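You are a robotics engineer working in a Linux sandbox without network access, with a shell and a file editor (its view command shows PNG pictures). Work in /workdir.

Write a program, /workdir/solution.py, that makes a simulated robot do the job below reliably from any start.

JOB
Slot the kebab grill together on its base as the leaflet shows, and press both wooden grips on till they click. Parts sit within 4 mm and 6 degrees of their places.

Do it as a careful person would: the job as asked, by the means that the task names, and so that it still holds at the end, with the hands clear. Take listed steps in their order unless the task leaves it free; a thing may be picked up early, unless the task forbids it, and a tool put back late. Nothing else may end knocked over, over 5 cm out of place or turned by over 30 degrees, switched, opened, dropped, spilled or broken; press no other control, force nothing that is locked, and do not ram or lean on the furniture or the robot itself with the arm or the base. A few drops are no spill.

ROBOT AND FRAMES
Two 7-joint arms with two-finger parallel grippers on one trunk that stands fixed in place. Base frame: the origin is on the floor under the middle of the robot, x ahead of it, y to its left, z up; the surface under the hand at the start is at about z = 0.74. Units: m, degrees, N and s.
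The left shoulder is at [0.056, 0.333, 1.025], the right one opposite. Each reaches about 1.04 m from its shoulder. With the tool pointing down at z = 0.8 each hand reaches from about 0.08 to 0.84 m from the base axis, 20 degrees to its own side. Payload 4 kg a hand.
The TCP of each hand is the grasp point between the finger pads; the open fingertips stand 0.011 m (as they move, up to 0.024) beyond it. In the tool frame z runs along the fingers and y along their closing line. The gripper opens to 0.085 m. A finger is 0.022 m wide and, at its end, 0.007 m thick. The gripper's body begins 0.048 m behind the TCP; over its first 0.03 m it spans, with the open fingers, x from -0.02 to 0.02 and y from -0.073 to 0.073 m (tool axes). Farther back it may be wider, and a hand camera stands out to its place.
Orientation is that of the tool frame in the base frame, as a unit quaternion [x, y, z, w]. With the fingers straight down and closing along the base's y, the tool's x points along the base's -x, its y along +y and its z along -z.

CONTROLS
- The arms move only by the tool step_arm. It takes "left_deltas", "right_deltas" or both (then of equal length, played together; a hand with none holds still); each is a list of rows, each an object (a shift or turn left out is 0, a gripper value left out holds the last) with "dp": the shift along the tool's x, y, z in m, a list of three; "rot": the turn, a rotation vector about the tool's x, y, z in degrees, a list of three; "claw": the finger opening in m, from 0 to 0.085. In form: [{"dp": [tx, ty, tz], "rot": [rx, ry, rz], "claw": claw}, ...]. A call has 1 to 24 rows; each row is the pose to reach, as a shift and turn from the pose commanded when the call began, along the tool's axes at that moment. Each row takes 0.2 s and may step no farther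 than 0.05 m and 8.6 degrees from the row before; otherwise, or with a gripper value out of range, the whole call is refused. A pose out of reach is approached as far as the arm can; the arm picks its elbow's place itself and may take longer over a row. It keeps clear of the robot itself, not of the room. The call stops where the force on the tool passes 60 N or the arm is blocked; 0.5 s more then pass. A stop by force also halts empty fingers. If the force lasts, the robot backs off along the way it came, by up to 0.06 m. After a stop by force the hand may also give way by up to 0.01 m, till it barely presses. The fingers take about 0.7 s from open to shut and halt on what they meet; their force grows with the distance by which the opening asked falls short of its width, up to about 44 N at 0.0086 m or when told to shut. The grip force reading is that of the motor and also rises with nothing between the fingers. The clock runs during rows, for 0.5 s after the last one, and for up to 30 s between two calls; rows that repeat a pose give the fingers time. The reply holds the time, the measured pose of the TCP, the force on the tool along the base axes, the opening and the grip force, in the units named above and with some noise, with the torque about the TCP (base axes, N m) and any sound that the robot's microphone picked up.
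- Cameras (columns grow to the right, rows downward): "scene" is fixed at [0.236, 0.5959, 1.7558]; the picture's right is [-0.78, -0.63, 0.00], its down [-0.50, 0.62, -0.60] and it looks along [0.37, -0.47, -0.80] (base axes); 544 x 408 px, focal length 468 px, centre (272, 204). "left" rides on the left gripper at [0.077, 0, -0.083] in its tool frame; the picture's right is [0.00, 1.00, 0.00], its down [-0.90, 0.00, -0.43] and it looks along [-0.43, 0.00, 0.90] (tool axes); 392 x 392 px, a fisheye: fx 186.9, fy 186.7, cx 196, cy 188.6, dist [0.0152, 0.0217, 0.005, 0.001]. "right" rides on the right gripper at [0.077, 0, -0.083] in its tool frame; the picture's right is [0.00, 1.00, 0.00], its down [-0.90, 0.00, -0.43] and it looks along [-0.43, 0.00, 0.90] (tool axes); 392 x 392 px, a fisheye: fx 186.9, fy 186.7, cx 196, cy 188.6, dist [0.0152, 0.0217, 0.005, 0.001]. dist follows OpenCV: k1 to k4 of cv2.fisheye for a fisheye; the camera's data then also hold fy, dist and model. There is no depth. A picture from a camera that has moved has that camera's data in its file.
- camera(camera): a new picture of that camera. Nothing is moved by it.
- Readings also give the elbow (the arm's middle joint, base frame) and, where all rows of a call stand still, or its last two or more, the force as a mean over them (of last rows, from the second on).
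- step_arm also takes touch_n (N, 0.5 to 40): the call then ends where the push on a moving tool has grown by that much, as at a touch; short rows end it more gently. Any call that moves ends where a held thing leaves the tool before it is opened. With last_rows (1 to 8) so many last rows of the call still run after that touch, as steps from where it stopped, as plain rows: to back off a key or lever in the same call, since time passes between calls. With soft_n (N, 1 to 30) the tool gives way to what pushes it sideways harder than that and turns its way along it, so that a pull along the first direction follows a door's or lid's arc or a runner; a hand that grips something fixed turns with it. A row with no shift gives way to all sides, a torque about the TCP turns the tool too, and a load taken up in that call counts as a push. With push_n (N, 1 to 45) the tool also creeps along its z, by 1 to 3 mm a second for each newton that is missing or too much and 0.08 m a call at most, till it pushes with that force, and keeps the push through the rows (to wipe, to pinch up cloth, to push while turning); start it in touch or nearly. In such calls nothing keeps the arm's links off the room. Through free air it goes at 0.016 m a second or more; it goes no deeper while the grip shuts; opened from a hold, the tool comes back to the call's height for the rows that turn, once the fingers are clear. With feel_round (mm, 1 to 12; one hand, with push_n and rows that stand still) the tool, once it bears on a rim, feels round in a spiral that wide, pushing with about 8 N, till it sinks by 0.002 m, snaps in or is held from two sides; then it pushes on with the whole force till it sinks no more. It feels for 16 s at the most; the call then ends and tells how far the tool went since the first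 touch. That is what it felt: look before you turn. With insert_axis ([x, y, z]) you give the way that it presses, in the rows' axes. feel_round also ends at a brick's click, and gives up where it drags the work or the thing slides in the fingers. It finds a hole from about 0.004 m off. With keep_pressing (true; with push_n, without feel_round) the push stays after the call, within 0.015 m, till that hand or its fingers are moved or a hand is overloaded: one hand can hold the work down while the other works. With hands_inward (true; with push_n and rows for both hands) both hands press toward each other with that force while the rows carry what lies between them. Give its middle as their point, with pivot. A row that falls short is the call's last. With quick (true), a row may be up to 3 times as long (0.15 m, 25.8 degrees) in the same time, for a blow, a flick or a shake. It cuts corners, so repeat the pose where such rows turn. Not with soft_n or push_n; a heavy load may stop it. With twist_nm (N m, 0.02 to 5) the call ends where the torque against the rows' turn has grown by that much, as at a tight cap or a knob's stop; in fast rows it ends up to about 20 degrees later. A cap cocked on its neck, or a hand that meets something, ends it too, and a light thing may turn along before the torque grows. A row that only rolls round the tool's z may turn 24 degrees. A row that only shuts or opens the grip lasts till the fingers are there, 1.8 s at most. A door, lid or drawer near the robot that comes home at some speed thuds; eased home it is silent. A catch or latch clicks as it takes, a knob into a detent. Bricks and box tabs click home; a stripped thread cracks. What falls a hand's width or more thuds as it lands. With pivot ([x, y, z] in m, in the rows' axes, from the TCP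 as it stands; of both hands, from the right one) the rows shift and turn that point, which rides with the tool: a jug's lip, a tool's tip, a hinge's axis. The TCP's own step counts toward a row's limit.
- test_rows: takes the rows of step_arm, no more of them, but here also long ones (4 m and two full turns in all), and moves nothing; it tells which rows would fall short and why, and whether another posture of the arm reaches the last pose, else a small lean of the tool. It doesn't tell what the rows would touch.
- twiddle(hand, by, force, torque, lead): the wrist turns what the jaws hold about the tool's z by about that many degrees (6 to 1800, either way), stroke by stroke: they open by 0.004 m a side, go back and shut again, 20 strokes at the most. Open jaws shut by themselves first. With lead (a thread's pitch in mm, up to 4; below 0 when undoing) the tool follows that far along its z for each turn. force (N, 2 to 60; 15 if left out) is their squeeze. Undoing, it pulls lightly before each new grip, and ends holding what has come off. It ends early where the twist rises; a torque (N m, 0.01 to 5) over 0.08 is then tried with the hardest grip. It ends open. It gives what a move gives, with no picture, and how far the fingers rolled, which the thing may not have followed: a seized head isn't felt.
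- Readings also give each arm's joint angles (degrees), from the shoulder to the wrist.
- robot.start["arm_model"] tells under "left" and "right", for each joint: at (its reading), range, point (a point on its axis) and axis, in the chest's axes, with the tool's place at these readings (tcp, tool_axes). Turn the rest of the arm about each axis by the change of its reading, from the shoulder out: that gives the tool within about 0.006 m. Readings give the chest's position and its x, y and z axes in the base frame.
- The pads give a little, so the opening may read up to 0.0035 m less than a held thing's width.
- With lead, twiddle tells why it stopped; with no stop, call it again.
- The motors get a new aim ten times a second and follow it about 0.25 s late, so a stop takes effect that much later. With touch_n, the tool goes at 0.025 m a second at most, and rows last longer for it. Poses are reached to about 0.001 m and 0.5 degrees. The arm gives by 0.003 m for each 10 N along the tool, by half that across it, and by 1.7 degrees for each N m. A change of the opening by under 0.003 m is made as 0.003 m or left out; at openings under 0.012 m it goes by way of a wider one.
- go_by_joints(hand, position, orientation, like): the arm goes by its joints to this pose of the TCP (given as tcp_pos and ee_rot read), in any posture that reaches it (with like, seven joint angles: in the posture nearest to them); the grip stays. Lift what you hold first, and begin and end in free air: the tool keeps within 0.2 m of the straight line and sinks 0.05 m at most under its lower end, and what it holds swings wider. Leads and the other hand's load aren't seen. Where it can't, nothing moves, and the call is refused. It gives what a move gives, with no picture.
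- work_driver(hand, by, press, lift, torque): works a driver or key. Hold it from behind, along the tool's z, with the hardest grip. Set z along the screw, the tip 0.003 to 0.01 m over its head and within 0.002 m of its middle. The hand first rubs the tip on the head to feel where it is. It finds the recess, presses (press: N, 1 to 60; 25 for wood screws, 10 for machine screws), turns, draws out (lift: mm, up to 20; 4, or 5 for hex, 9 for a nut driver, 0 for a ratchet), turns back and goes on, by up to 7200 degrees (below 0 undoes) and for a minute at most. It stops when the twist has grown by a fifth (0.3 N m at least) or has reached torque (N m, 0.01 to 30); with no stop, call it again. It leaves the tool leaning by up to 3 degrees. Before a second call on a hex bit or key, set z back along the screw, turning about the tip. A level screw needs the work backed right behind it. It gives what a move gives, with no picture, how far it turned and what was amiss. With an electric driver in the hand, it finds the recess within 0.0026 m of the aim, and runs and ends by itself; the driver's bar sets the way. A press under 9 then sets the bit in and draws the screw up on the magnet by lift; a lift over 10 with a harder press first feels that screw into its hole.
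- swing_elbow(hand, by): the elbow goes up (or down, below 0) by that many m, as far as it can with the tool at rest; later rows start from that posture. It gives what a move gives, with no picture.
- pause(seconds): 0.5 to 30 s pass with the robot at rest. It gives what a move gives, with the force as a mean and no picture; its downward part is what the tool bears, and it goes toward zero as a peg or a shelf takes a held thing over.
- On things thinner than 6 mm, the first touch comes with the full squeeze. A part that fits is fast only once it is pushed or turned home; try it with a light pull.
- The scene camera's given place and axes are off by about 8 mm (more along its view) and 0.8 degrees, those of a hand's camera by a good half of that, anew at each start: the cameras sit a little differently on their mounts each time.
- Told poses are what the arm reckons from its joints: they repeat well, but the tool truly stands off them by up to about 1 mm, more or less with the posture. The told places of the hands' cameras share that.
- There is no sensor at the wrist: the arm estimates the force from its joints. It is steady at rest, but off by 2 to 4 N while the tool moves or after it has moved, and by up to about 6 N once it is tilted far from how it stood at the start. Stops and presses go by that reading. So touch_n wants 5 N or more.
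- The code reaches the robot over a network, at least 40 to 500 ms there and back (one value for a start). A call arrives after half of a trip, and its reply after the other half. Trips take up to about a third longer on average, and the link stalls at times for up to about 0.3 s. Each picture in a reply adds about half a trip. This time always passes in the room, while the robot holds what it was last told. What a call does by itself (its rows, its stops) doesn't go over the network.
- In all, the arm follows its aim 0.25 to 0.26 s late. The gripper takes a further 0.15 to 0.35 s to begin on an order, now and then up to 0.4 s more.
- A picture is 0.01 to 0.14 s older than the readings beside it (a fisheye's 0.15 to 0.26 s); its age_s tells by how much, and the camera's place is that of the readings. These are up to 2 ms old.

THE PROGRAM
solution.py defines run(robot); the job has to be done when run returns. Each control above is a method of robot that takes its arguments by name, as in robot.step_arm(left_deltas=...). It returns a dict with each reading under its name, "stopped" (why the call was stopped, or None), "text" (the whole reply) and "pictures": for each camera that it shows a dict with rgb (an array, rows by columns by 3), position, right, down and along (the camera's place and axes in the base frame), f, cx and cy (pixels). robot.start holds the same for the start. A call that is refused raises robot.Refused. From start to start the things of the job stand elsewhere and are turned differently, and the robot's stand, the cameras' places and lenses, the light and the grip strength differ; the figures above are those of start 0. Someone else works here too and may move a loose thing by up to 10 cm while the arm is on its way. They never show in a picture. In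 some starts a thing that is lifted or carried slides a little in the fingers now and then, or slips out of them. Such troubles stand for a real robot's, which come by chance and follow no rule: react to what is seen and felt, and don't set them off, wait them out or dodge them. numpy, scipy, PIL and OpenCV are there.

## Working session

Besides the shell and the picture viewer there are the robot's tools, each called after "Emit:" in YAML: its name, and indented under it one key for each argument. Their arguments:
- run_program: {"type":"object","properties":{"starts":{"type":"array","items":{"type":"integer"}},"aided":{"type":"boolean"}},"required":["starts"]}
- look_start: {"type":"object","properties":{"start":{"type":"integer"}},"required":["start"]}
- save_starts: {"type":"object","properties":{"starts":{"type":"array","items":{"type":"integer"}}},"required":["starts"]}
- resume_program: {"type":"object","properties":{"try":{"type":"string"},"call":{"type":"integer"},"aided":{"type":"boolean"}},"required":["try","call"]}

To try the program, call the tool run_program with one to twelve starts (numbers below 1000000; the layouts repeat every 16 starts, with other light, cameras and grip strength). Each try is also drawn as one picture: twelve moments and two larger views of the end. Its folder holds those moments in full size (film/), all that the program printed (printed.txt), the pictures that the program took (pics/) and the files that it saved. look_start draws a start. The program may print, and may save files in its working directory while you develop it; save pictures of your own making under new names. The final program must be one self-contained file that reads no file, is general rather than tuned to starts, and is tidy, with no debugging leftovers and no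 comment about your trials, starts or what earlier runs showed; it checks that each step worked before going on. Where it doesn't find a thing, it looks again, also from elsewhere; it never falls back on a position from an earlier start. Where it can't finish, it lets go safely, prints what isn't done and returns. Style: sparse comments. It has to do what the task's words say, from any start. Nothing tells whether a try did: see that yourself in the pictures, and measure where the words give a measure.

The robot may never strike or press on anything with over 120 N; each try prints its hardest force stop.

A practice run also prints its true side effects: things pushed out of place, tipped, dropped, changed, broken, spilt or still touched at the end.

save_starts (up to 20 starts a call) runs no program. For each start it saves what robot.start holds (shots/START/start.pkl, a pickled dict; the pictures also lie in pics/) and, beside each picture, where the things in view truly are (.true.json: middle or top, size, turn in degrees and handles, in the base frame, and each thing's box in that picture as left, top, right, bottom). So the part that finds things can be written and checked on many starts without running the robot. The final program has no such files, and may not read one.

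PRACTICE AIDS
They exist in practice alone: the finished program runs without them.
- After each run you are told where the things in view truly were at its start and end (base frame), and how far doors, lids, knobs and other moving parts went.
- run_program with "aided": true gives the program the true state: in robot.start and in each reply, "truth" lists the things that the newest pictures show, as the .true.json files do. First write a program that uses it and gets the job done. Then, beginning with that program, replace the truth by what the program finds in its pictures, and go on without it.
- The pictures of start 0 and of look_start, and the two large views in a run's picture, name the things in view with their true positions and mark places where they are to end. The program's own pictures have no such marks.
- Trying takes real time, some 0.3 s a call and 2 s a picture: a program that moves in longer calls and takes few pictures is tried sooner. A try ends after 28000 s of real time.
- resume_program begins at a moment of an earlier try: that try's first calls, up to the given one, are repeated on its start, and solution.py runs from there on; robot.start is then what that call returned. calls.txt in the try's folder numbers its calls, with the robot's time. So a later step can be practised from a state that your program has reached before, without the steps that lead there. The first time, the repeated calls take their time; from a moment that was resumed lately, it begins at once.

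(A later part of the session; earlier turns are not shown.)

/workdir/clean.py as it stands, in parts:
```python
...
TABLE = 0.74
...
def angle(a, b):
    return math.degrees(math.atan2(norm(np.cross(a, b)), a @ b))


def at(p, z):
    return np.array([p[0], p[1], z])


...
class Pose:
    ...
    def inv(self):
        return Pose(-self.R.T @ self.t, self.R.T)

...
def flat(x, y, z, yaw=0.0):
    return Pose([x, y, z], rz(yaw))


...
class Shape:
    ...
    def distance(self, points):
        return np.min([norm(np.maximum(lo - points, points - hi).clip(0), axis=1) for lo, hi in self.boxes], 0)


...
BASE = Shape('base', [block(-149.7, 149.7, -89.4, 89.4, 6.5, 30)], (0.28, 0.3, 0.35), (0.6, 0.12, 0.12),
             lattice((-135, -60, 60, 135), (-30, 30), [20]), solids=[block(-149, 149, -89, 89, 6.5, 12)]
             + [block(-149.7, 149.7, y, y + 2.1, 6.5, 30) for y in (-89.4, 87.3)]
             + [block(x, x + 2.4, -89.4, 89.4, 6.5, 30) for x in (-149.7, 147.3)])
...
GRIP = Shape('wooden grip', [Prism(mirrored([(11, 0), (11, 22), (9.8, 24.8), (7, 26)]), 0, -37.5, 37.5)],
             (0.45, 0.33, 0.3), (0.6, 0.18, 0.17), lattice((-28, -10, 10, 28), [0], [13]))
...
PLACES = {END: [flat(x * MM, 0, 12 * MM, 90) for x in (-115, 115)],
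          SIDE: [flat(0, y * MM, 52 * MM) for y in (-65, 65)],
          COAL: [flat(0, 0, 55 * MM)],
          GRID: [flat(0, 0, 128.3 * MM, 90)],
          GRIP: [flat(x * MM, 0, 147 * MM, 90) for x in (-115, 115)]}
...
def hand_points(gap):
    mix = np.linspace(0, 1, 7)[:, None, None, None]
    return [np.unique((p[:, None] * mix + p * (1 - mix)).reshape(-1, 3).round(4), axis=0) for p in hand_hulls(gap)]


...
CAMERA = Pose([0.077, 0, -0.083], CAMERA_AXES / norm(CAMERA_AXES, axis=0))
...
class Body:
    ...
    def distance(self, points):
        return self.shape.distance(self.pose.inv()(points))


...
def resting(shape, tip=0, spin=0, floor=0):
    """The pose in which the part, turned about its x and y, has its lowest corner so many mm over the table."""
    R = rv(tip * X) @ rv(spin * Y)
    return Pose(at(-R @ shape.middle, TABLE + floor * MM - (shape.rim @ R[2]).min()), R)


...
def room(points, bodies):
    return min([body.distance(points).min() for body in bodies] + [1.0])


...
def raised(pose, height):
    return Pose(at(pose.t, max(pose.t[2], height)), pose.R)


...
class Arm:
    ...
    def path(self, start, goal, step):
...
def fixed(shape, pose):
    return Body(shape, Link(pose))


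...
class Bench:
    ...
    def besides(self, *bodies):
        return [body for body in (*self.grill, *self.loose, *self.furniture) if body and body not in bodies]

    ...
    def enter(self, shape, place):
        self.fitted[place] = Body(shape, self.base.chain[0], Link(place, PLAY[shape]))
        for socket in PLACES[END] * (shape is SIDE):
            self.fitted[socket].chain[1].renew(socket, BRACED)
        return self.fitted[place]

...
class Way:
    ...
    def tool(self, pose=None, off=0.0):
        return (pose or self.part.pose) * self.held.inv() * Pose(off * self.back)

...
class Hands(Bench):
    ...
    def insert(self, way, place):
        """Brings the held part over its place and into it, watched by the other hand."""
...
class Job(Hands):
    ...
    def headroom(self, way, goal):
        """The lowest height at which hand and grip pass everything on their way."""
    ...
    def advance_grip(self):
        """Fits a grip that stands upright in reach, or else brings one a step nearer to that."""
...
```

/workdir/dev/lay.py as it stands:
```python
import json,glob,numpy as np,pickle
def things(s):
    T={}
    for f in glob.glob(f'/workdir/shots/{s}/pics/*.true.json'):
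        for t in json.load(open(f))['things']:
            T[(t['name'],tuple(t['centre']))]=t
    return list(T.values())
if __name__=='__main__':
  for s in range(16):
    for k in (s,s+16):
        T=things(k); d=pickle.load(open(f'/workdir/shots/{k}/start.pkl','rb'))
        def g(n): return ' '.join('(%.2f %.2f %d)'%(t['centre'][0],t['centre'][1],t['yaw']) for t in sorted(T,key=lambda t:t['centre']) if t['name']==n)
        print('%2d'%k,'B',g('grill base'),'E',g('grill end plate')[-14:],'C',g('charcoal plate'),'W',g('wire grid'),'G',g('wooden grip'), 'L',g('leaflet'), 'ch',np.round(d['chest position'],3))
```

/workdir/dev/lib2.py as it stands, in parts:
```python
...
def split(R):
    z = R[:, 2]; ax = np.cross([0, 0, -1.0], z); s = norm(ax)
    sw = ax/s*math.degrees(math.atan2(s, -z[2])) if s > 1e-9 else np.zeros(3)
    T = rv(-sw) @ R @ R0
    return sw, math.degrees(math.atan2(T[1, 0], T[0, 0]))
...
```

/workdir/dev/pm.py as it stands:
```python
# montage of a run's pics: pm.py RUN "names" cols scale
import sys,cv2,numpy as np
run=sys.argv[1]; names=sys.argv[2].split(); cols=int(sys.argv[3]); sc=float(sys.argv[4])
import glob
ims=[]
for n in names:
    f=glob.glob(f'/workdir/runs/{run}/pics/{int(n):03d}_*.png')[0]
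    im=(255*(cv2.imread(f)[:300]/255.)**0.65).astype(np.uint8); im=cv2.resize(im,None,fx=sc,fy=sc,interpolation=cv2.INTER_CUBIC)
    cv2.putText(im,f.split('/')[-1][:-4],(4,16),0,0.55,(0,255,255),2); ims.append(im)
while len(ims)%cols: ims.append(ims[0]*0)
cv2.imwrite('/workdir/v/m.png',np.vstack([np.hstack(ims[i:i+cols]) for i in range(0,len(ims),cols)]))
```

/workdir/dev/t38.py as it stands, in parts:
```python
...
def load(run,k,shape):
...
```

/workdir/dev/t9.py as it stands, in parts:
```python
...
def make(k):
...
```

View /workdir/v/m.png

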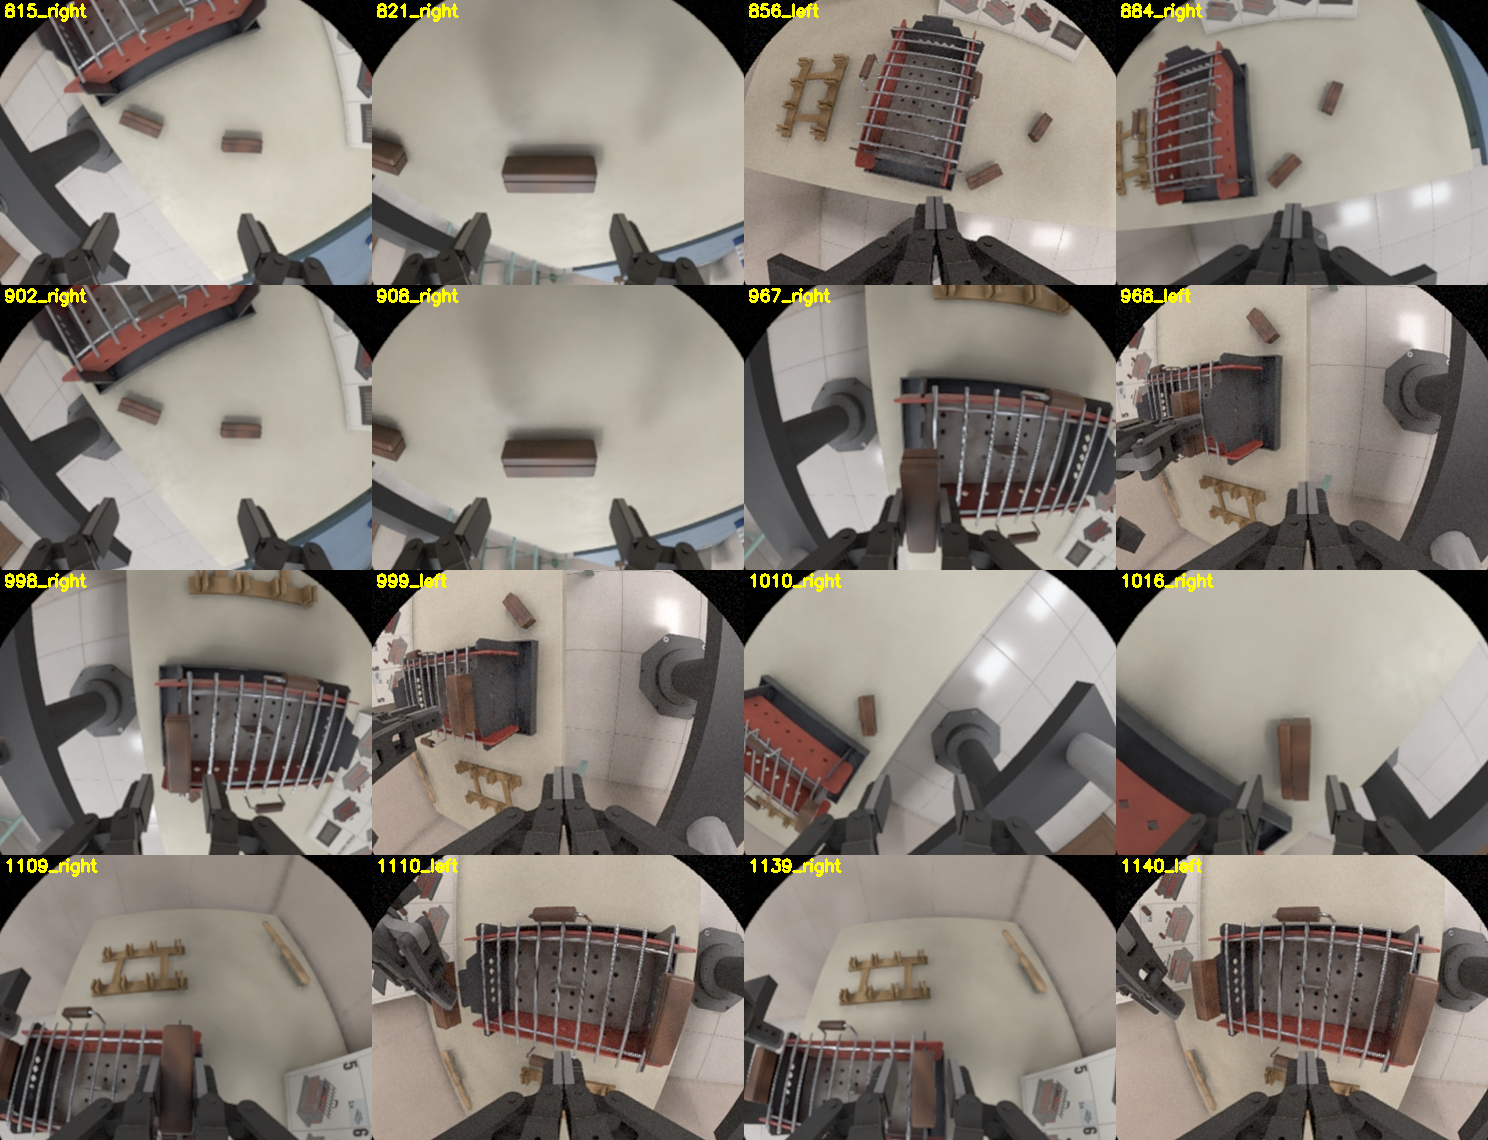

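```bash
cd /workdir && cat > dev/t42.py <<'E'
import sys,glob,json; sys.path.insert(0,'/workdir'); sys.path.insert(0,'/workdir/dev')
from t9 import *
def tool_of(run,n):
    f=glob.glob(f'/workdir/runs/{run}/pics/{int(n):03d}_*.json')[0]; d=json.load(open(f))
    axes=np.stack([d['right'],d['down'],d['along']],1); return Pose(d['position'],Rotation.from_matrix(axes).as_matrix())*CAMERA.inv()
T=tool_of('035_start45',1016); print(T.t,T.R[:,2],T.yaw)
B=flat(.627,.045,TABLE,-3); G=[fixed(BASE,B)]+[fixed(s,B*p) for s in PLACES for p in PLACES[s]]
for z in np.arange(0.767,0.98,0.01):
    t=Pose(at(T.t,z),T.R)
    print('%.3f'%z,[[ '%s %.0f'%(min(G,key=lambda b:b.distance(t(h)).min()).shape.name[:4],1000*room(t(h),G)) for h in hand_points(g)] for g in (0.046,)])
T=tool_of('035_start45',1051); print(T.t,T.R[:,2],T.yaw)
E
python3 dev/t42.py; sed -n 950,992p runs/035_start45/calls.txt | tr '\n' ';'
```

```text
[ 0.513 -0.101  0.807] [-0.01  0.   -1.  ] -54.57668089897729
0.767 [['end  36', 'wire 16', 'wood 52', 'base 67', 'end  53', 'base 31', 'wire 15', 'wire 89']]
0.777 [['end  36', 'wire 16', 'wood 55', 'base 67', 'end  53', 'base 32', 'wire 15', 'wire 89']]
0.787 [['wire 36', 'wire 16', 'wood 60', 'base 68', 'end  53', 'base 33', 'wire 15', 'wire 89']]
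0.797 [['wire 34', 'wire 16', 'wood 66', 'base 68', 'end  53', 'base 34', 'wire 15', 'wire 89']]
0.807 [['wire 34', 'wire 16', 'wood 73', 'base 69', 'end  53', 'base 37', 'wire 15', 'wire 89']]
0.817 [['wire 34', 'wire 21', 'wood 81', 'end  71', 'end  54', 'base 42', 'wire 15', 'wire 91']]
0.827 [['wire 34', 'wire 28', 'wood 89', 'end  71', 'end  57', 'wire 42', 'wire 18', 'wire 93']]
0.837 [['wire 35', 'wire 37', 'wood 98', 'end  71', 'end  60', 'wire 39', 'wire 21', 'wire 94']]
0.847 [['wire 39', 'wire 46', 'wood 106', 'end  71', 'end  63', 'wire 38', 'wire 24', 'wire 95']]
0.857 [['wire 45', 'wire 56', 'wood 115', 'end  72', 'end  67', 'wire 38', 'wire 27', 'wire 97']]
0.867 [['wire 52', 'wood 64', 'wood 124', 'end  72', 'end  70', 'wire 39', 'wire 30', 'wire 100']]
0.877 [['wire 60', 'wood 69', 'wood 133', 'end  72', 'end  74', 'wire 41', 'wire 35', 'wire 104']]
0.887 [['wire 69', 'wood 74', 'wood 143', 'end  73', 'end  79', 'wire 42', 'wire 42', 'wire 109']]
0.897 [['wire 77', 'wood 81', 'wood 152', 'end  73', 'end  84', 'wire 43', 'wire 50', 'wire 114']]
0.907 [['wire 85', 'wood 88', 'wood 162', 'end  75', 'end  91', 'wire 45', 'wire 58', 'wire 120']]
0.917 [['wire 91', 'wood 96', 'wood 171', 'end  78', 'wire 98', 'wire 48', 'wire 67', 'wire 127']]
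0.927 [['wire 98', 'wood 104', 'wood 181', 'end  83', 'wire 104', 'wire 53', 'wire 73', 'wire 133']]
0.937 [['wire 105', 'wood 112', 'wood 190', 'end  88', 'wire 112', 'wire 59', 'wire 79', 'wire 141']]
0.947 [['wire 113', 'wood 121', 'wood 200', 'end  94', 'wire 119', 'wire 66', 'wire 85', 'wire 148']]
0.957 [['wood 120', 'wood 130', 'wood 210', 'end  100', 'wire 127', 'wire 74', 'wire 92', 'wire 156']]
0.967 [['wood 128', 'wood 139', 'wood 220', 'wire 107', 'wire 135', 'wire 82', 'wire 100', 'wire 164']]
0.977 [['wood 136', 'wood 148', 'wood 229', 'wire 113', 'wood 141', 'wire 89', 'wire 108', 'wire 172']]
[ 0.606 -0.175  0.808] [-0.425 -0.006 -0.905] 1.3348847247942153
950 1515.7 s camera;951 1517.8 s step_arm;952 1519.8 s step_arm;953 1520.9 s step_arm;954 1522.0 s step_arm;955 1523.1 s step_arm;956 1523.4 s camera;957 1524.8 s step_arm;958 1525.9 s step_arm;959 1527.0 s step_arm;960 1528.1 s step_arm;961 1530.6 s step_arm;962 1531.8 s step_arm;963 1532.9 s step_arm;964 1534.2 s step_arm;965 1535.3 s step_arm;966 1536.6 s step_arm;967 1538.4 s step_arm;968 1540.7 s step_arm;969 1541.8 s step_arm;970 1542.9 s step_arm;971 1544.0 s step_arm;972 1545.1 s step_arm;973 1546.2 s step_arm;974 1547.4 s step_arm;975 1548.5 s step_arm;976 1549.6 s step_arm;977 1550.9 s step_arm;978 1552.4 s step_arm;979 1554.6 s step_arm;980 1560.4 s go_by_joints;981 1562.0 s step_arm;982 1563.1 s step_arm;983 1564.2 s step_arm;984 1565.4 s step_arm;985 1565.6 s camera;986 1568.0 s step_arm;987 1569.9 s step_arm;988 1571.0 s step_arm;989 1572.2 s step_arm;990 1573.3 s step_arm;991 1573.5 s camera;992 1574.8 s step_arm;
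```

```bash
cd /workdir && cat >> dev/t42.py <<'E'
print()
j=make(13); j.base=fixed(BASE,B); j.loose=[]
for s in PLACES:
    for p in PLACES[s][:1 if s is GRIP else 2]: j.enter(s,p); j.clicked.add(p)
g=fixed(GRIP,flat(.513,-.101,0,-54.6)*resting(GRIP,90)); j.loose=[g]
def report(tag,t,gap,obs):
    P=[t(h) for h in hand_points(gap)]; d=[room(h,obs) for h in P]; k=int(np.argmin(d))
    print(tag,t.t,'yaw %.0f lean %.0f'%(t.yaw,angle(t.R[:,2],-Z)),'piece',k,min(obs,key=lambda b:b.distance(P[k]).min()).shape.name,'%.0f'%(d[k]*1000))
def relay(way):
    Arm.pose=property(lambda s: way.tool()); goal=way.tool(way.goal); h=j.headroom(way,goal); print('height',h,'goal',goal.t,goal.yaw)
    obs=j.besides(way.part); arm=way.arm
    for t in arm.path(raised(way.tool(),h),raised(goal,h),0.02)[::2]: report('cross',t,way.width,obs)
    for z in np.arange(goal.t[2],1.0,0.03): report('down',raised(goal,z),way.opening,obs)
j.relay=relay; j.advance_grip()
E
python3 dev/t42.py | tail -n +24
```

```text
[ 0.606 -0.175  0.808] [-0.425 -0.006 -0.905] 1.3348847247942153

height 0.797 goal [ 0.575 -0.2    0.767] 59.99999999999999
cross [ 0.516 -0.106  0.797] yaw -48 lean 0 piece 6 wire grid 19
cross [ 0.523 -0.117  0.797] yaw -36 lean 0 piece 6 wire grid 24
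cross [ 0.53  -0.128  0.797] yaw -23 lean 0 piece 6 wire grid 33
cross [ 0.537 -0.139  0.797] yaw -10 lean 0 piece 6 end plate 44
cross [ 0.544 -0.15   0.797] yaw 3 lean 0 piece 6 end plate 55
cross [ 0.551 -0.161  0.797] yaw 15 lean 0 piece 6 wire grid 64
cross [ 0.558 -0.172  0.797] yaw 28 lean 0 piece 7 wire grid 65
cross [ 0.565 -0.183  0.797] yaw 41 lean 0 piece 7 wire grid 60
cross [ 0.572 -0.194  0.797] yaw 54 lean 0 piece 7 wire grid 59
down [ 0.575 -0.2    0.767] yaw 60 lean 0 piece 7 wire grid 61
down [ 0.575 -0.2    0.797] yaw 60 lean 0 piece 7 wire grid 61
down [ 0.575 -0.2    0.827] yaw 60 lean 0 piece 7 wire grid 61
down [ 0.575 -0.2    0.857] yaw 60 lean 0 piece 7 wire grid 66
down [ 0.575 -0.2    0.887] yaw 60 lean 0 piece 7 wire grid 82
down [ 0.575 -0.2    0.917] yaw 60 lean 0 piece 7 wire grid 104
down [ 0.575 -0.2    0.947] yaw 60 lean 0 piece 7 wire grid 130
down [ 0.575 -0.2    0.977] yaw 60 lean 0 piece 5 wire grid 153
```

```bash
cd /workdir && cp solution.py dev/sol_035.py && cat > solution.py <<'E'
def run(robot):
    s = robot.start
    print({k: s[k] for k in ('right_tcp_pos', 'right_ee_rot', 'right_finger_gap', 'right_ft_force', 'right_elbow', 'left_tcp_pos')})
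    print([(t['name'], t['centre'], t['yaw']) for t in robot.camera(camera='scene')['truth'] if t['name'] in ('wire grid', 'grill base')])
E
```

```text
(no output)
```

Emit:
resume_program:
  try: "runs/035_start45"
  call: 966
  aided: true

```text
start 45: the program ran to its end; ended at 1537 s after 1 calls; force stops 0; side effects: mangal grip1 is still touched; picture: runs/036_start45/film.png
truly, at the start (base frame, m): grill base middle [0.716, 0.04, 0.758], turned -3.0 degrees; grill end plate middle [0.682, 0.34, 0.827], turned 0.0 degrees; grill end plate middle [0.746, 0.34, 0.827], turned 0.0 degrees; grill side plate middle [0.554, 0.34, 0.792], turned -90.0 degrees; grill side plate middle [0.618, 0.34, 0.792], turned -90.0 degrees; charcoal plate middle [0.53, -0.298, 0.761], turned -82.0 degrees; wire grid middle [0.759, -0.303, 0.759], turned 96.0 degrees; wooden grip middle [0.508, 0.178, 0.751], turned -180.0 degrees; wooden grip middle [0.511, -0.101, 0.751], turned 35.0 degrees
truly, at the end (base frame, m): grill base middle [0.626, 0.045, 0.758], turned -3.0 degrees; grill end plate middle [0.741, 0.038, 0.827], turned 177.0 degrees; grill end plate middle [0.511, 0.052, 0.827], turned 177.0 degrees; grill side plate middle [0.622, -0.019, 0.832], turned 177.0 degrees; grill side plate middle [0.629, 0.109, 0.832], turned 177.0 degrees; charcoal plate middle [0.624, 0.044, 0.816], turned 177.0 degrees; wire grid middle [0.625, 0.045, 0.887], turned 176.0 degrees; wooden grip middle [0.512, 0.052, 0.9], turned -3.0 degrees; wooden grip middle [0.512, -0.101, 0.751], turned -118.0 degrees
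{'right_tcp_pos': [0.5116, -0.1003, 0.7668], 'right_ee_rot': [0.887, -0.462, -0.002, -0.001], 'right_finger_gap': 0.0264, 'right_ft_force': [0.5, 0.3, 3.2], 'right_elbow': [0.332, -0.196, 1.3159], 'left_tcp_pos': [0.2799, 0.5204, 1.0802]}
[('grill base', [0.626, 0.045, 0.758], -3.0), ('wire grid', [0.625, 0.045, 0.887], 176.0)]
```

Emit:
resume_program:
  try: "runs/035_start45"
  call: 969
  aided: true

```text
start 45: the program ran to its end; ended at 1542 s after 1 calls; force stops 0; side effects: mangal grip1 is still touched; picture: runs/037_start45/film.png
truly, at the start (base frame, m): grill base middle [0.716, 0.04, 0.758], turned -3.0 degrees; grill end plate middle [0.682, 0.34, 0.827], turned 0.0 degrees; grill end plate middle [0.746, 0.34, 0.827], turned 0.0 degrees; grill side plate middle [0.554, 0.34, 0.792], turned -90.0 degrees; grill side plate middle [0.618, 0.34, 0.792], turned -90.0 degrees; charcoal plate middle [0.53, -0.298, 0.761], turned -82.0 degrees; wire grid middle [0.759, -0.303, 0.759], turned 96.0 degrees; wooden grip middle [0.508, 0.178, 0.751], turned -180.0 degrees; wooden grip middle [0.511, -0.101, 0.751], turned 35.0 degrees
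truly, at the end (base frame, m): grill base middle [0.626, 0.045, 0.758], turned -3.0 degrees; grill end plate middle [0.741, 0.038, 0.827], turned 177.0 degrees; grill end plate middle [0.511, 0.052, 0.827], turned 177.0 degrees; grill side plate middle [0.622, -0.019, 0.832], turned 177.0 degrees; grill side plate middle [0.629, 0.109, 0.832], turned 177.0 degrees; charcoal plate middle [0.624, 0.044, 0.816], turned 177.0 degrees; wire grid middle [0.625, 0.045, 0.887], turned 176.0 degrees; wooden grip middle [0.512, 0.052, 0.9], turned -3.0 degrees; wooden grip middle [0.6, -0.175, 0.771], turned 137.0 degrees; leaflet middle [1.017, -0.155, 0.873], turned -95.0 degrees
{'right_tcp_pos': [0.6001, -0.1744, 0.7875], 'right_ee_rot': [0.708, -0.706, 0.001, -0.001], 'right_finger_gap': 0.0264, 'right_ft_force': [1.3, 1.3, 1.2], 'right_elbow': [0.3611, -0.22, 1.298], 'left_tcp_pos': [0.2799, 0.5204, 1.0801]}
[('grill base', [0.626, 0.045, 0.758], -3.0), ('wire grid', [0.625, 0.045, 0.887], 176.0)]
```

```bash
cd /workdir && python3 dev/t41.py 035_start45 "0.626,0.045,-3" "669 673 678 686 696 703 708 716;1045;1051;1081;1088;1109 1110" 2>&1 | tail -20 | cut -c1-200; python3 dev/pm.py 035_start45 "1045 1051 1081 1088" 4 0.95; cat > dev/t43.py <<'E'
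import sys,glob,json; sys.path.insert(0,'/workdir'); sys.path.insert(0,'/workdir/dev')
from t9 import *
def tool_of(run,n):
    f=glob.glob(f'/workdir/runs/{run}/pics/{int(n):03d}_*.json')[0]; d=json.load(open(f))
    axes=np.stack([d['right'],d['down'],d['along']],1); return Pose(d['position'],Rotation.from_matrix(axes).as_matrix())*CAMERA.inv()
for n in sys.argv[2].split():
    T=tool_of(sys.argv[1],n); print(n,T.t,T.R[:,2],'%.0f'%T.yaw)
E
python3 dev/t43.py 035_start45 "1045 1051 1081 1088 1109 1110"; sed -n 986,1050p runs/035_start45/calls.txt | awk '{printf "%s %s %s;", $1,$2,substr($4,1,4)}'
```

```text
669 673 678 686 696  [627.5   44.82 739.86] [('char', '0.70', array([-0.31, -0.13, -0.23]), '0.0'), ('wire', '0.87', array([-0.18, -0.03,  0.14]), '-0.2')]
1045 [627.32  45.51 740.1 ] [('char', '0.81', array([-0.06, -2.35, -0.15]), '0.5'), ('wire', '0.55', array([-1.05,  2.18,  0.09]), '-0.2')]
1051 [635.09  36.75 740.67] [('char', '0.00', array([0., 0., 0.]), '0.0'), ('wire', '0.00', array([0., 0., 0.]), '0.0')]
1081 [627.35  45.34 740.13] [('char', '0.00', array([0.19, 0.  , 0.01]), '0.0'), ('wire', '0.48', array([-3.81, -0.3 , -0.01]), '-2.1')]
1088 [627.26  43.51 740.26] [('char', '0.00', array([ 0.,  0., -0.]), '0.0'), ('wire', '0.74', array([-6.22, -0.62,  0.3 ]), '-1.6')]
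1109 1110 [626.1   43.44 740.3 ] [('char', '0.65', array([-0.65, -1.38,  0.14]), '0.4'), ('wire', '0.78', array([-5.71, -1.21, -0.21]), '-1.5')]
1045 [ 0.6   -0.286  0.98 ] [ 0.001 -0.001 -1.   ] 0
1051 [ 0.606 -0.175  0.808] [-0.425 -0.006 -0.905] 1
1081 [ 0.491 -0.174  0.98 ] [-0.009 -0.001 -1.   ] 90
1088 [ 0.605 -0.183  0.812] [ 0.009  0.767 -0.641] 89
1109 [0.742 0.029 0.941] [ 0.039  0.766 -0.642] 87
1110 [0.583 0.078 0.969] [ 0.341 -0.002 -0.94 ] -90
986 1568.0 step;987 1569.9 step;988 1571.0 step;989 1572.2 step;990 1573.3 step;991 1573.5 came;992 1574.8 step;993 1576.0 step;994 1578.8 step;995 1580.0 step;996 1581.1 step;997 1582.2 step;998 1583.3 step;999 1584.6 step;1000 1586.5 step;1001 1588.5 step;1002 1598.3 go_b;1003 1600.6 step;1004 1601.7 step;1005 1602.8 step;1006 1603.9 step;1007 1605.1 step;1008 1606.2 step;1009 1607.3 step;1010 1608.4 step;1011 1609.5 step;1012 1610.9 step;1013 1612.5 step;1014 1614.7 step;1015 1621.4 go_b;1016 1622.5 step;1017 1623.6 step;1018 1624.8 step;1019 1625.9 step;1020 1626.1 came;1021 1627.3 step;1022 1630.7 go_b;1023 1632.6 step;1024 1633.8 step;1025 1634.9 step;1026 1636.0 step;1027 1636.3 came;1028 1637.6 step;1029 1638.7 step;1030 1641.4 step;1031 1642.6 step;1032 1643.8 step;1033 1644.9 step;1034 1646.0 step;1035 1647.4 step;1036 1649.1 step;1037 1653.2 step;1038 1654.5 step;1039 1655.6 step;1040 1659.6 go_b;1041 1660.7 step;1042 1661.8 step;1043 1663.0 step;1044 1664.1 step;1045 1665.2 step;1046 1666.3 step;1047 1666.6 came;1048 1667.0 came;1049 1669.8 step;1050 1670.9 step;
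```

View /workdir/v/m.png

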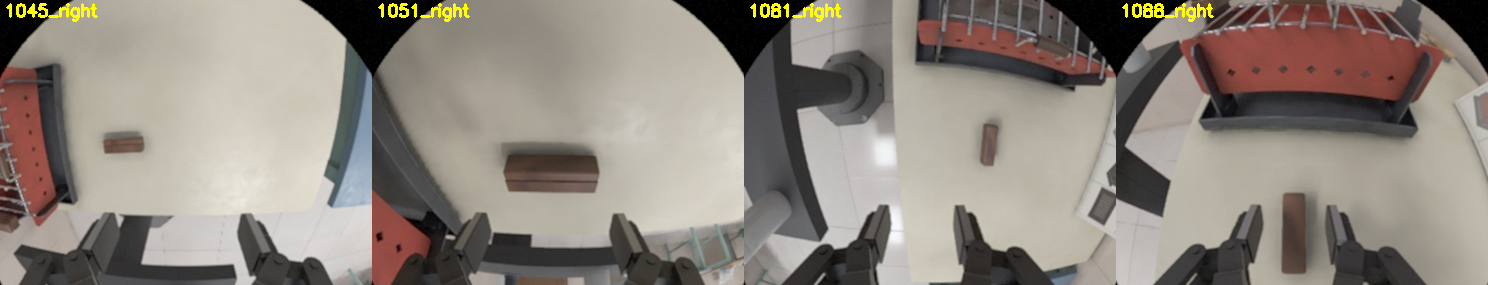

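Emit:
resume_program:
  try: "runs/035_start45"
  call: 1002
  aided: true

```text
start 45: the program ran to its end; ended at 1599 s after 1 calls; force stops 0; side effects: mangal grip1 is still touched; picture: runs/038_start45/film.png
truly, at the start (base frame, m): grill base middle [0.716, 0.04, 0.758], turned -3.0 degrees; grill end plate middle [0.682, 0.34, 0.827], turned 0.0 degrees; grill end plate middle [0.746, 0.34, 0.827], turned 0.0 degrees; grill side plate middle [0.554, 0.34, 0.792], turned -90.0 degrees; grill side plate middle [0.618, 0.34, 0.792], turned -90.0 degrees; charcoal plate middle [0.53, -0.298, 0.761], turned -82.0 degrees; wire grid middle [0.759, -0.303, 0.759], turned 96.0 degrees; wooden grip middle [0.508, 0.178, 0.751], turned -180.0 degrees; wooden grip middle [0.511, -0.101, 0.751], turned 35.0 degrees
truly, at the end (base frame, m): grill base middle [0.626, 0.045, 0.758], turned -3.0 degrees; grill end plate middle [0.741, 0.038, 0.827], turned 177.0 degrees; grill end plate middle [0.511, 0.052, 0.827], turned 177.0 degrees; grill side plate middle [0.623, -0.019, 0.832], turned 177.0 degrees; grill side plate middle [0.63, 0.109, 0.832], turned 177.0 degrees; charcoal plate middle [0.624, 0.044, 0.816], turned 177.0 degrees; wire grid middle [0.62, 0.044, 0.887], turned 175.0 degrees; wooden grip middle [0.511, 0.052, 0.9], turned -3.0 degrees; wooden grip middle [0.603, -0.176, 0.954], turned 179.0 degrees; leaflet middle [1.017, -0.155, 0.873], turned -95.0 degrees
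{'right_tcp_pos': [0.5917, -0.1752, 0.9601], 'right_ee_rot': [0.85, -0.004, 0.526, 0.009], 'right_finger_gap': 0.076, 'right_ft_force': [0.5, 1.0, -0.6], 'right_elbow': [0.2311, -0.227, 1.395], 'left_tcp_pos': [0.2799, 0.5204, 1.0802]}
[('grill base', [0.626, 0.045, 0.758], -3.0), ('wire grid', [0.62, 0.044, 0.887], 175.0)]
```

```bash
cd /workdir; ls runs/035_start44/pics/*.png | xargs -n1 basename | sort -n | sed 's/.png//; s/_left/L/; s/_right/R/' | tr '\n' ' '
```

```text
000L 000R 000_scene 012L 021L 030L 038L 052R 060R 069R 074R 087R 093R 114R 122L 126L 148L 152L 160L 168L 179R 187R 191R 197R 208L 211L 232L 233R 253L 254R 260L 261R 272L 278L 309L 316L 323L 330L 341R 348R 355R 363R 374L 380L 407L 415L 422L 429L 437R 444R 451R 459R 467L 473L 497L 498R 516L 517R 521L 522R 533L 539L 561L 562R 602L 603R 609L 610R 620L 626L 648L 649R 693L 694R 700L 701R 712R 718R 740L 747L 754L 759L 770R 777R 783R 790R 798R 804R 827R 828L 862R 863L 866R 867L 873R 877R 898R 899L 919R 920L 926R 927L 936R 942R 948R 954R 973L 980L 987L 994L 1004R 1012R 1017R 1024R 1034R 1040R 1046R 1053R 1083R 1089R 1118R 1122R 1147R 1148L 1162R 1163L 1175R 1176L 1187R 1193R 1199R 1205R 1235R 1240R 1275L 1281L 1301L 1302R 1318L 1319R 1331L 1332R 
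```

View /workdir/runs/035_start44/film.png

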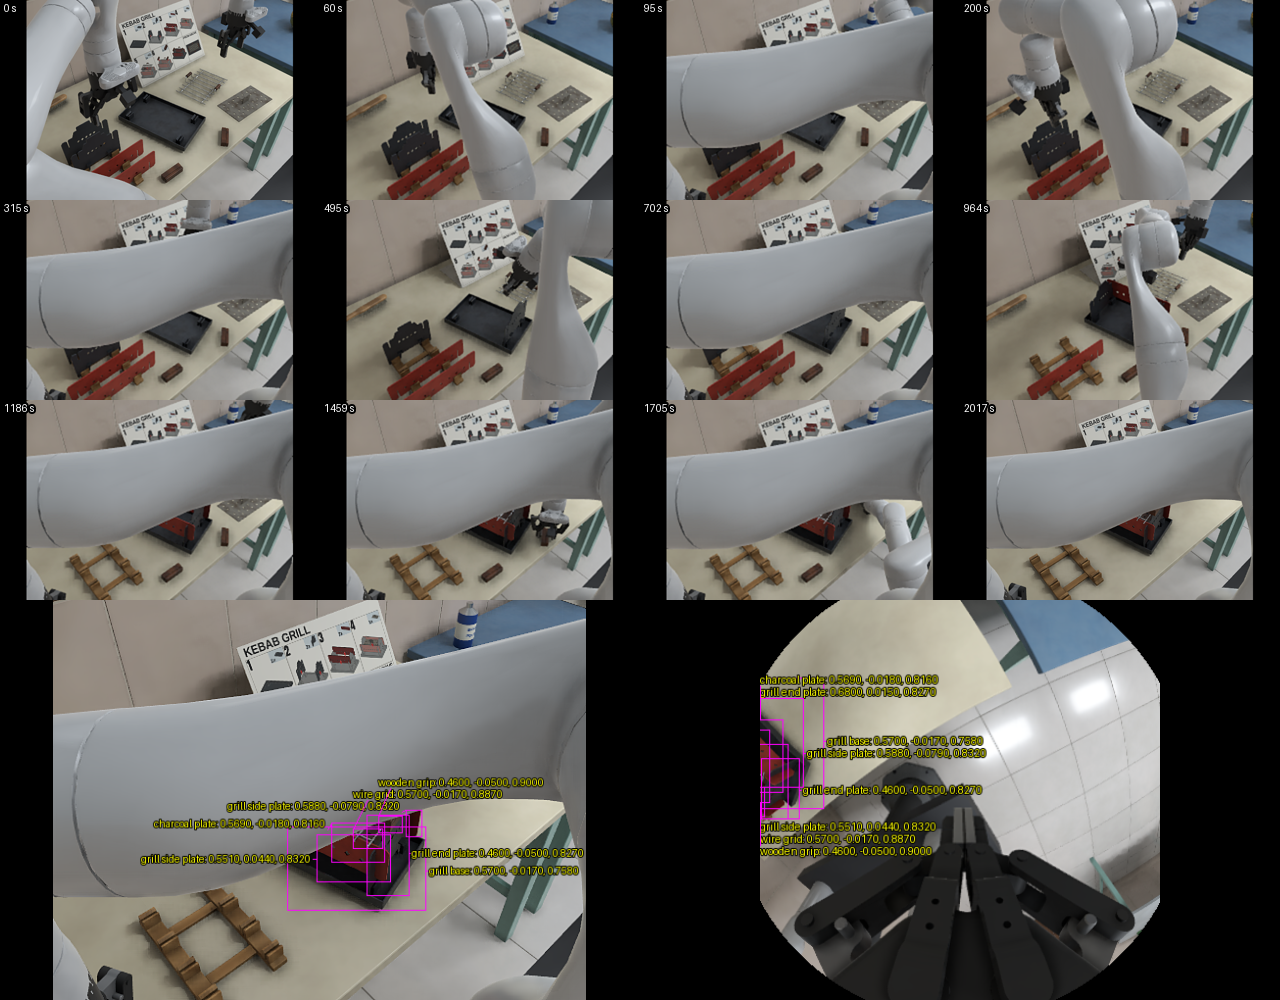

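```bash
cd /workdir && python3 dev/pm.py 035_start44 "122 126 148 160 208 211 272 278 374 380 467 473" 4 0.95; python3 dev/t43.py 035_start44 "122 126 208 211 272 278 374 380 467 473"; grep -n camera runs/035_start44/calls.txt | awk '{printf "%s ", $1}' | cut -c1-400; echo; sed -n 250,290p runs/035_start44/calls.txt | awk '{printf "%s %s %s;", $1,$2,substr($4,1,4)}'; echo;  sed -n 345,385p runs/035_start44/calls.txt | awk '{printf "%s %s %s;", $1,$2,substr($4,1,4)}'
```

```text
122 [0.535 0.292 0.98 ] [ 0.001  0.002 -1.   ] 90
126 [0.645 0.291 0.947] [-0.005  0.007 -1.   ] 90
208 [0.471 0.293 0.979] [ 0.009  0.004 -1.   ] 90
211 [0.582 0.29  0.947] [-0.009  0.009 -1.   ] 90
272 [0.532 0.288 0.98 ] [ 0.004  0.008 -1.   ] 91
278 [0.637 0.285 0.947] [ 0.035  0.182 -0.983] 90
374 [0.531 0.289 0.98 ] [ 0.001 -0.002 -1.   ] 90
380 [0.638 0.286 0.946] [ 0.043  0.178 -0.983] 90
467 [0.537 0.292 0.98 ] [ 0.     0.004 -1.   ] 89
473 [0.654 0.288 0.947] [-0.044  0.176 -0.983] 90
10:10 17:17 24:24 31:31 41:41 48:48 55:55 59:59 69:69 75:75 93:93 100:100 104:104 123:123 127:127 134:134 141:141 151:151 158:158 162:162 167:167 177:177 180:180 199:199 200:200 219:219 220:220 226:226 227:227 237:237 243:243 272:272 279:279 285:285 292:292 302:302 309:309 316:316 323:323 333:333 339:339 365:365 372:372 379:379 386:386 393:393 400:400 407:407 414:414 421:421 427:427 450:450 451:45

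250 441.8 step;251 442.8 step;252 443.8 step;253 445.3 step;254 446.9 step;255 448.4 step;256 449.8 step;257 451.5 step;258 452.5 step;259 453.6 step;260 454.6 step;261 455.7 step;262 456.7 step;263 457.8 step;264 458.8 step;265 461.1 step;266 462.7 step;267 469.1 go_b;268 470.2 step;269 471.2 step;270 474.3 go_b;271 475.4 step;272 475.5 came;273 476.6 step;274 482.7 go_b;275 483.8 step;276 484.8 step;277 485.9 step;278 486.9 step;279 487.1 came;280 488.2 step;281 491.4 go_b;282 492.5 step;283 493.5 step;284 494.6 step;285 494.7 came;286 495.8 step;287 505.9 go_b;288 506.9 step;289 508.1 step;290 509.1 step;
345 626.4 step;346 627.6 step;347 629.2 step;348 630.2 step;349 631.3 step;350 632.7 step;351 633.8 step;352 634.8 step;353 635.9 step;354 636.9 step;355 639.0 step;356 640.5 step;357 646.9 go_b;358 648.0 step;359 649.0 step;360 652.0 go_b;361 654.4 step;362 655.4 step;363 656.5 step;364 657.5 step;365 657.6 came;366 658.8 step;367 665.1 go_b;368 666.1 step;369 667.2 step;370 668.2 step;371 669.3 step;372 669.4 came;373 670.5 step;374 673.7 go_b;375 674.7 step;376 675.8 step;377 676.9 step;378 678.0 step;379 678.1 came;380 679.2 step;381 689.3 go_b;382 690.3 step;383 691.4 step;384 692.4 step;385 693.4 step;
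```

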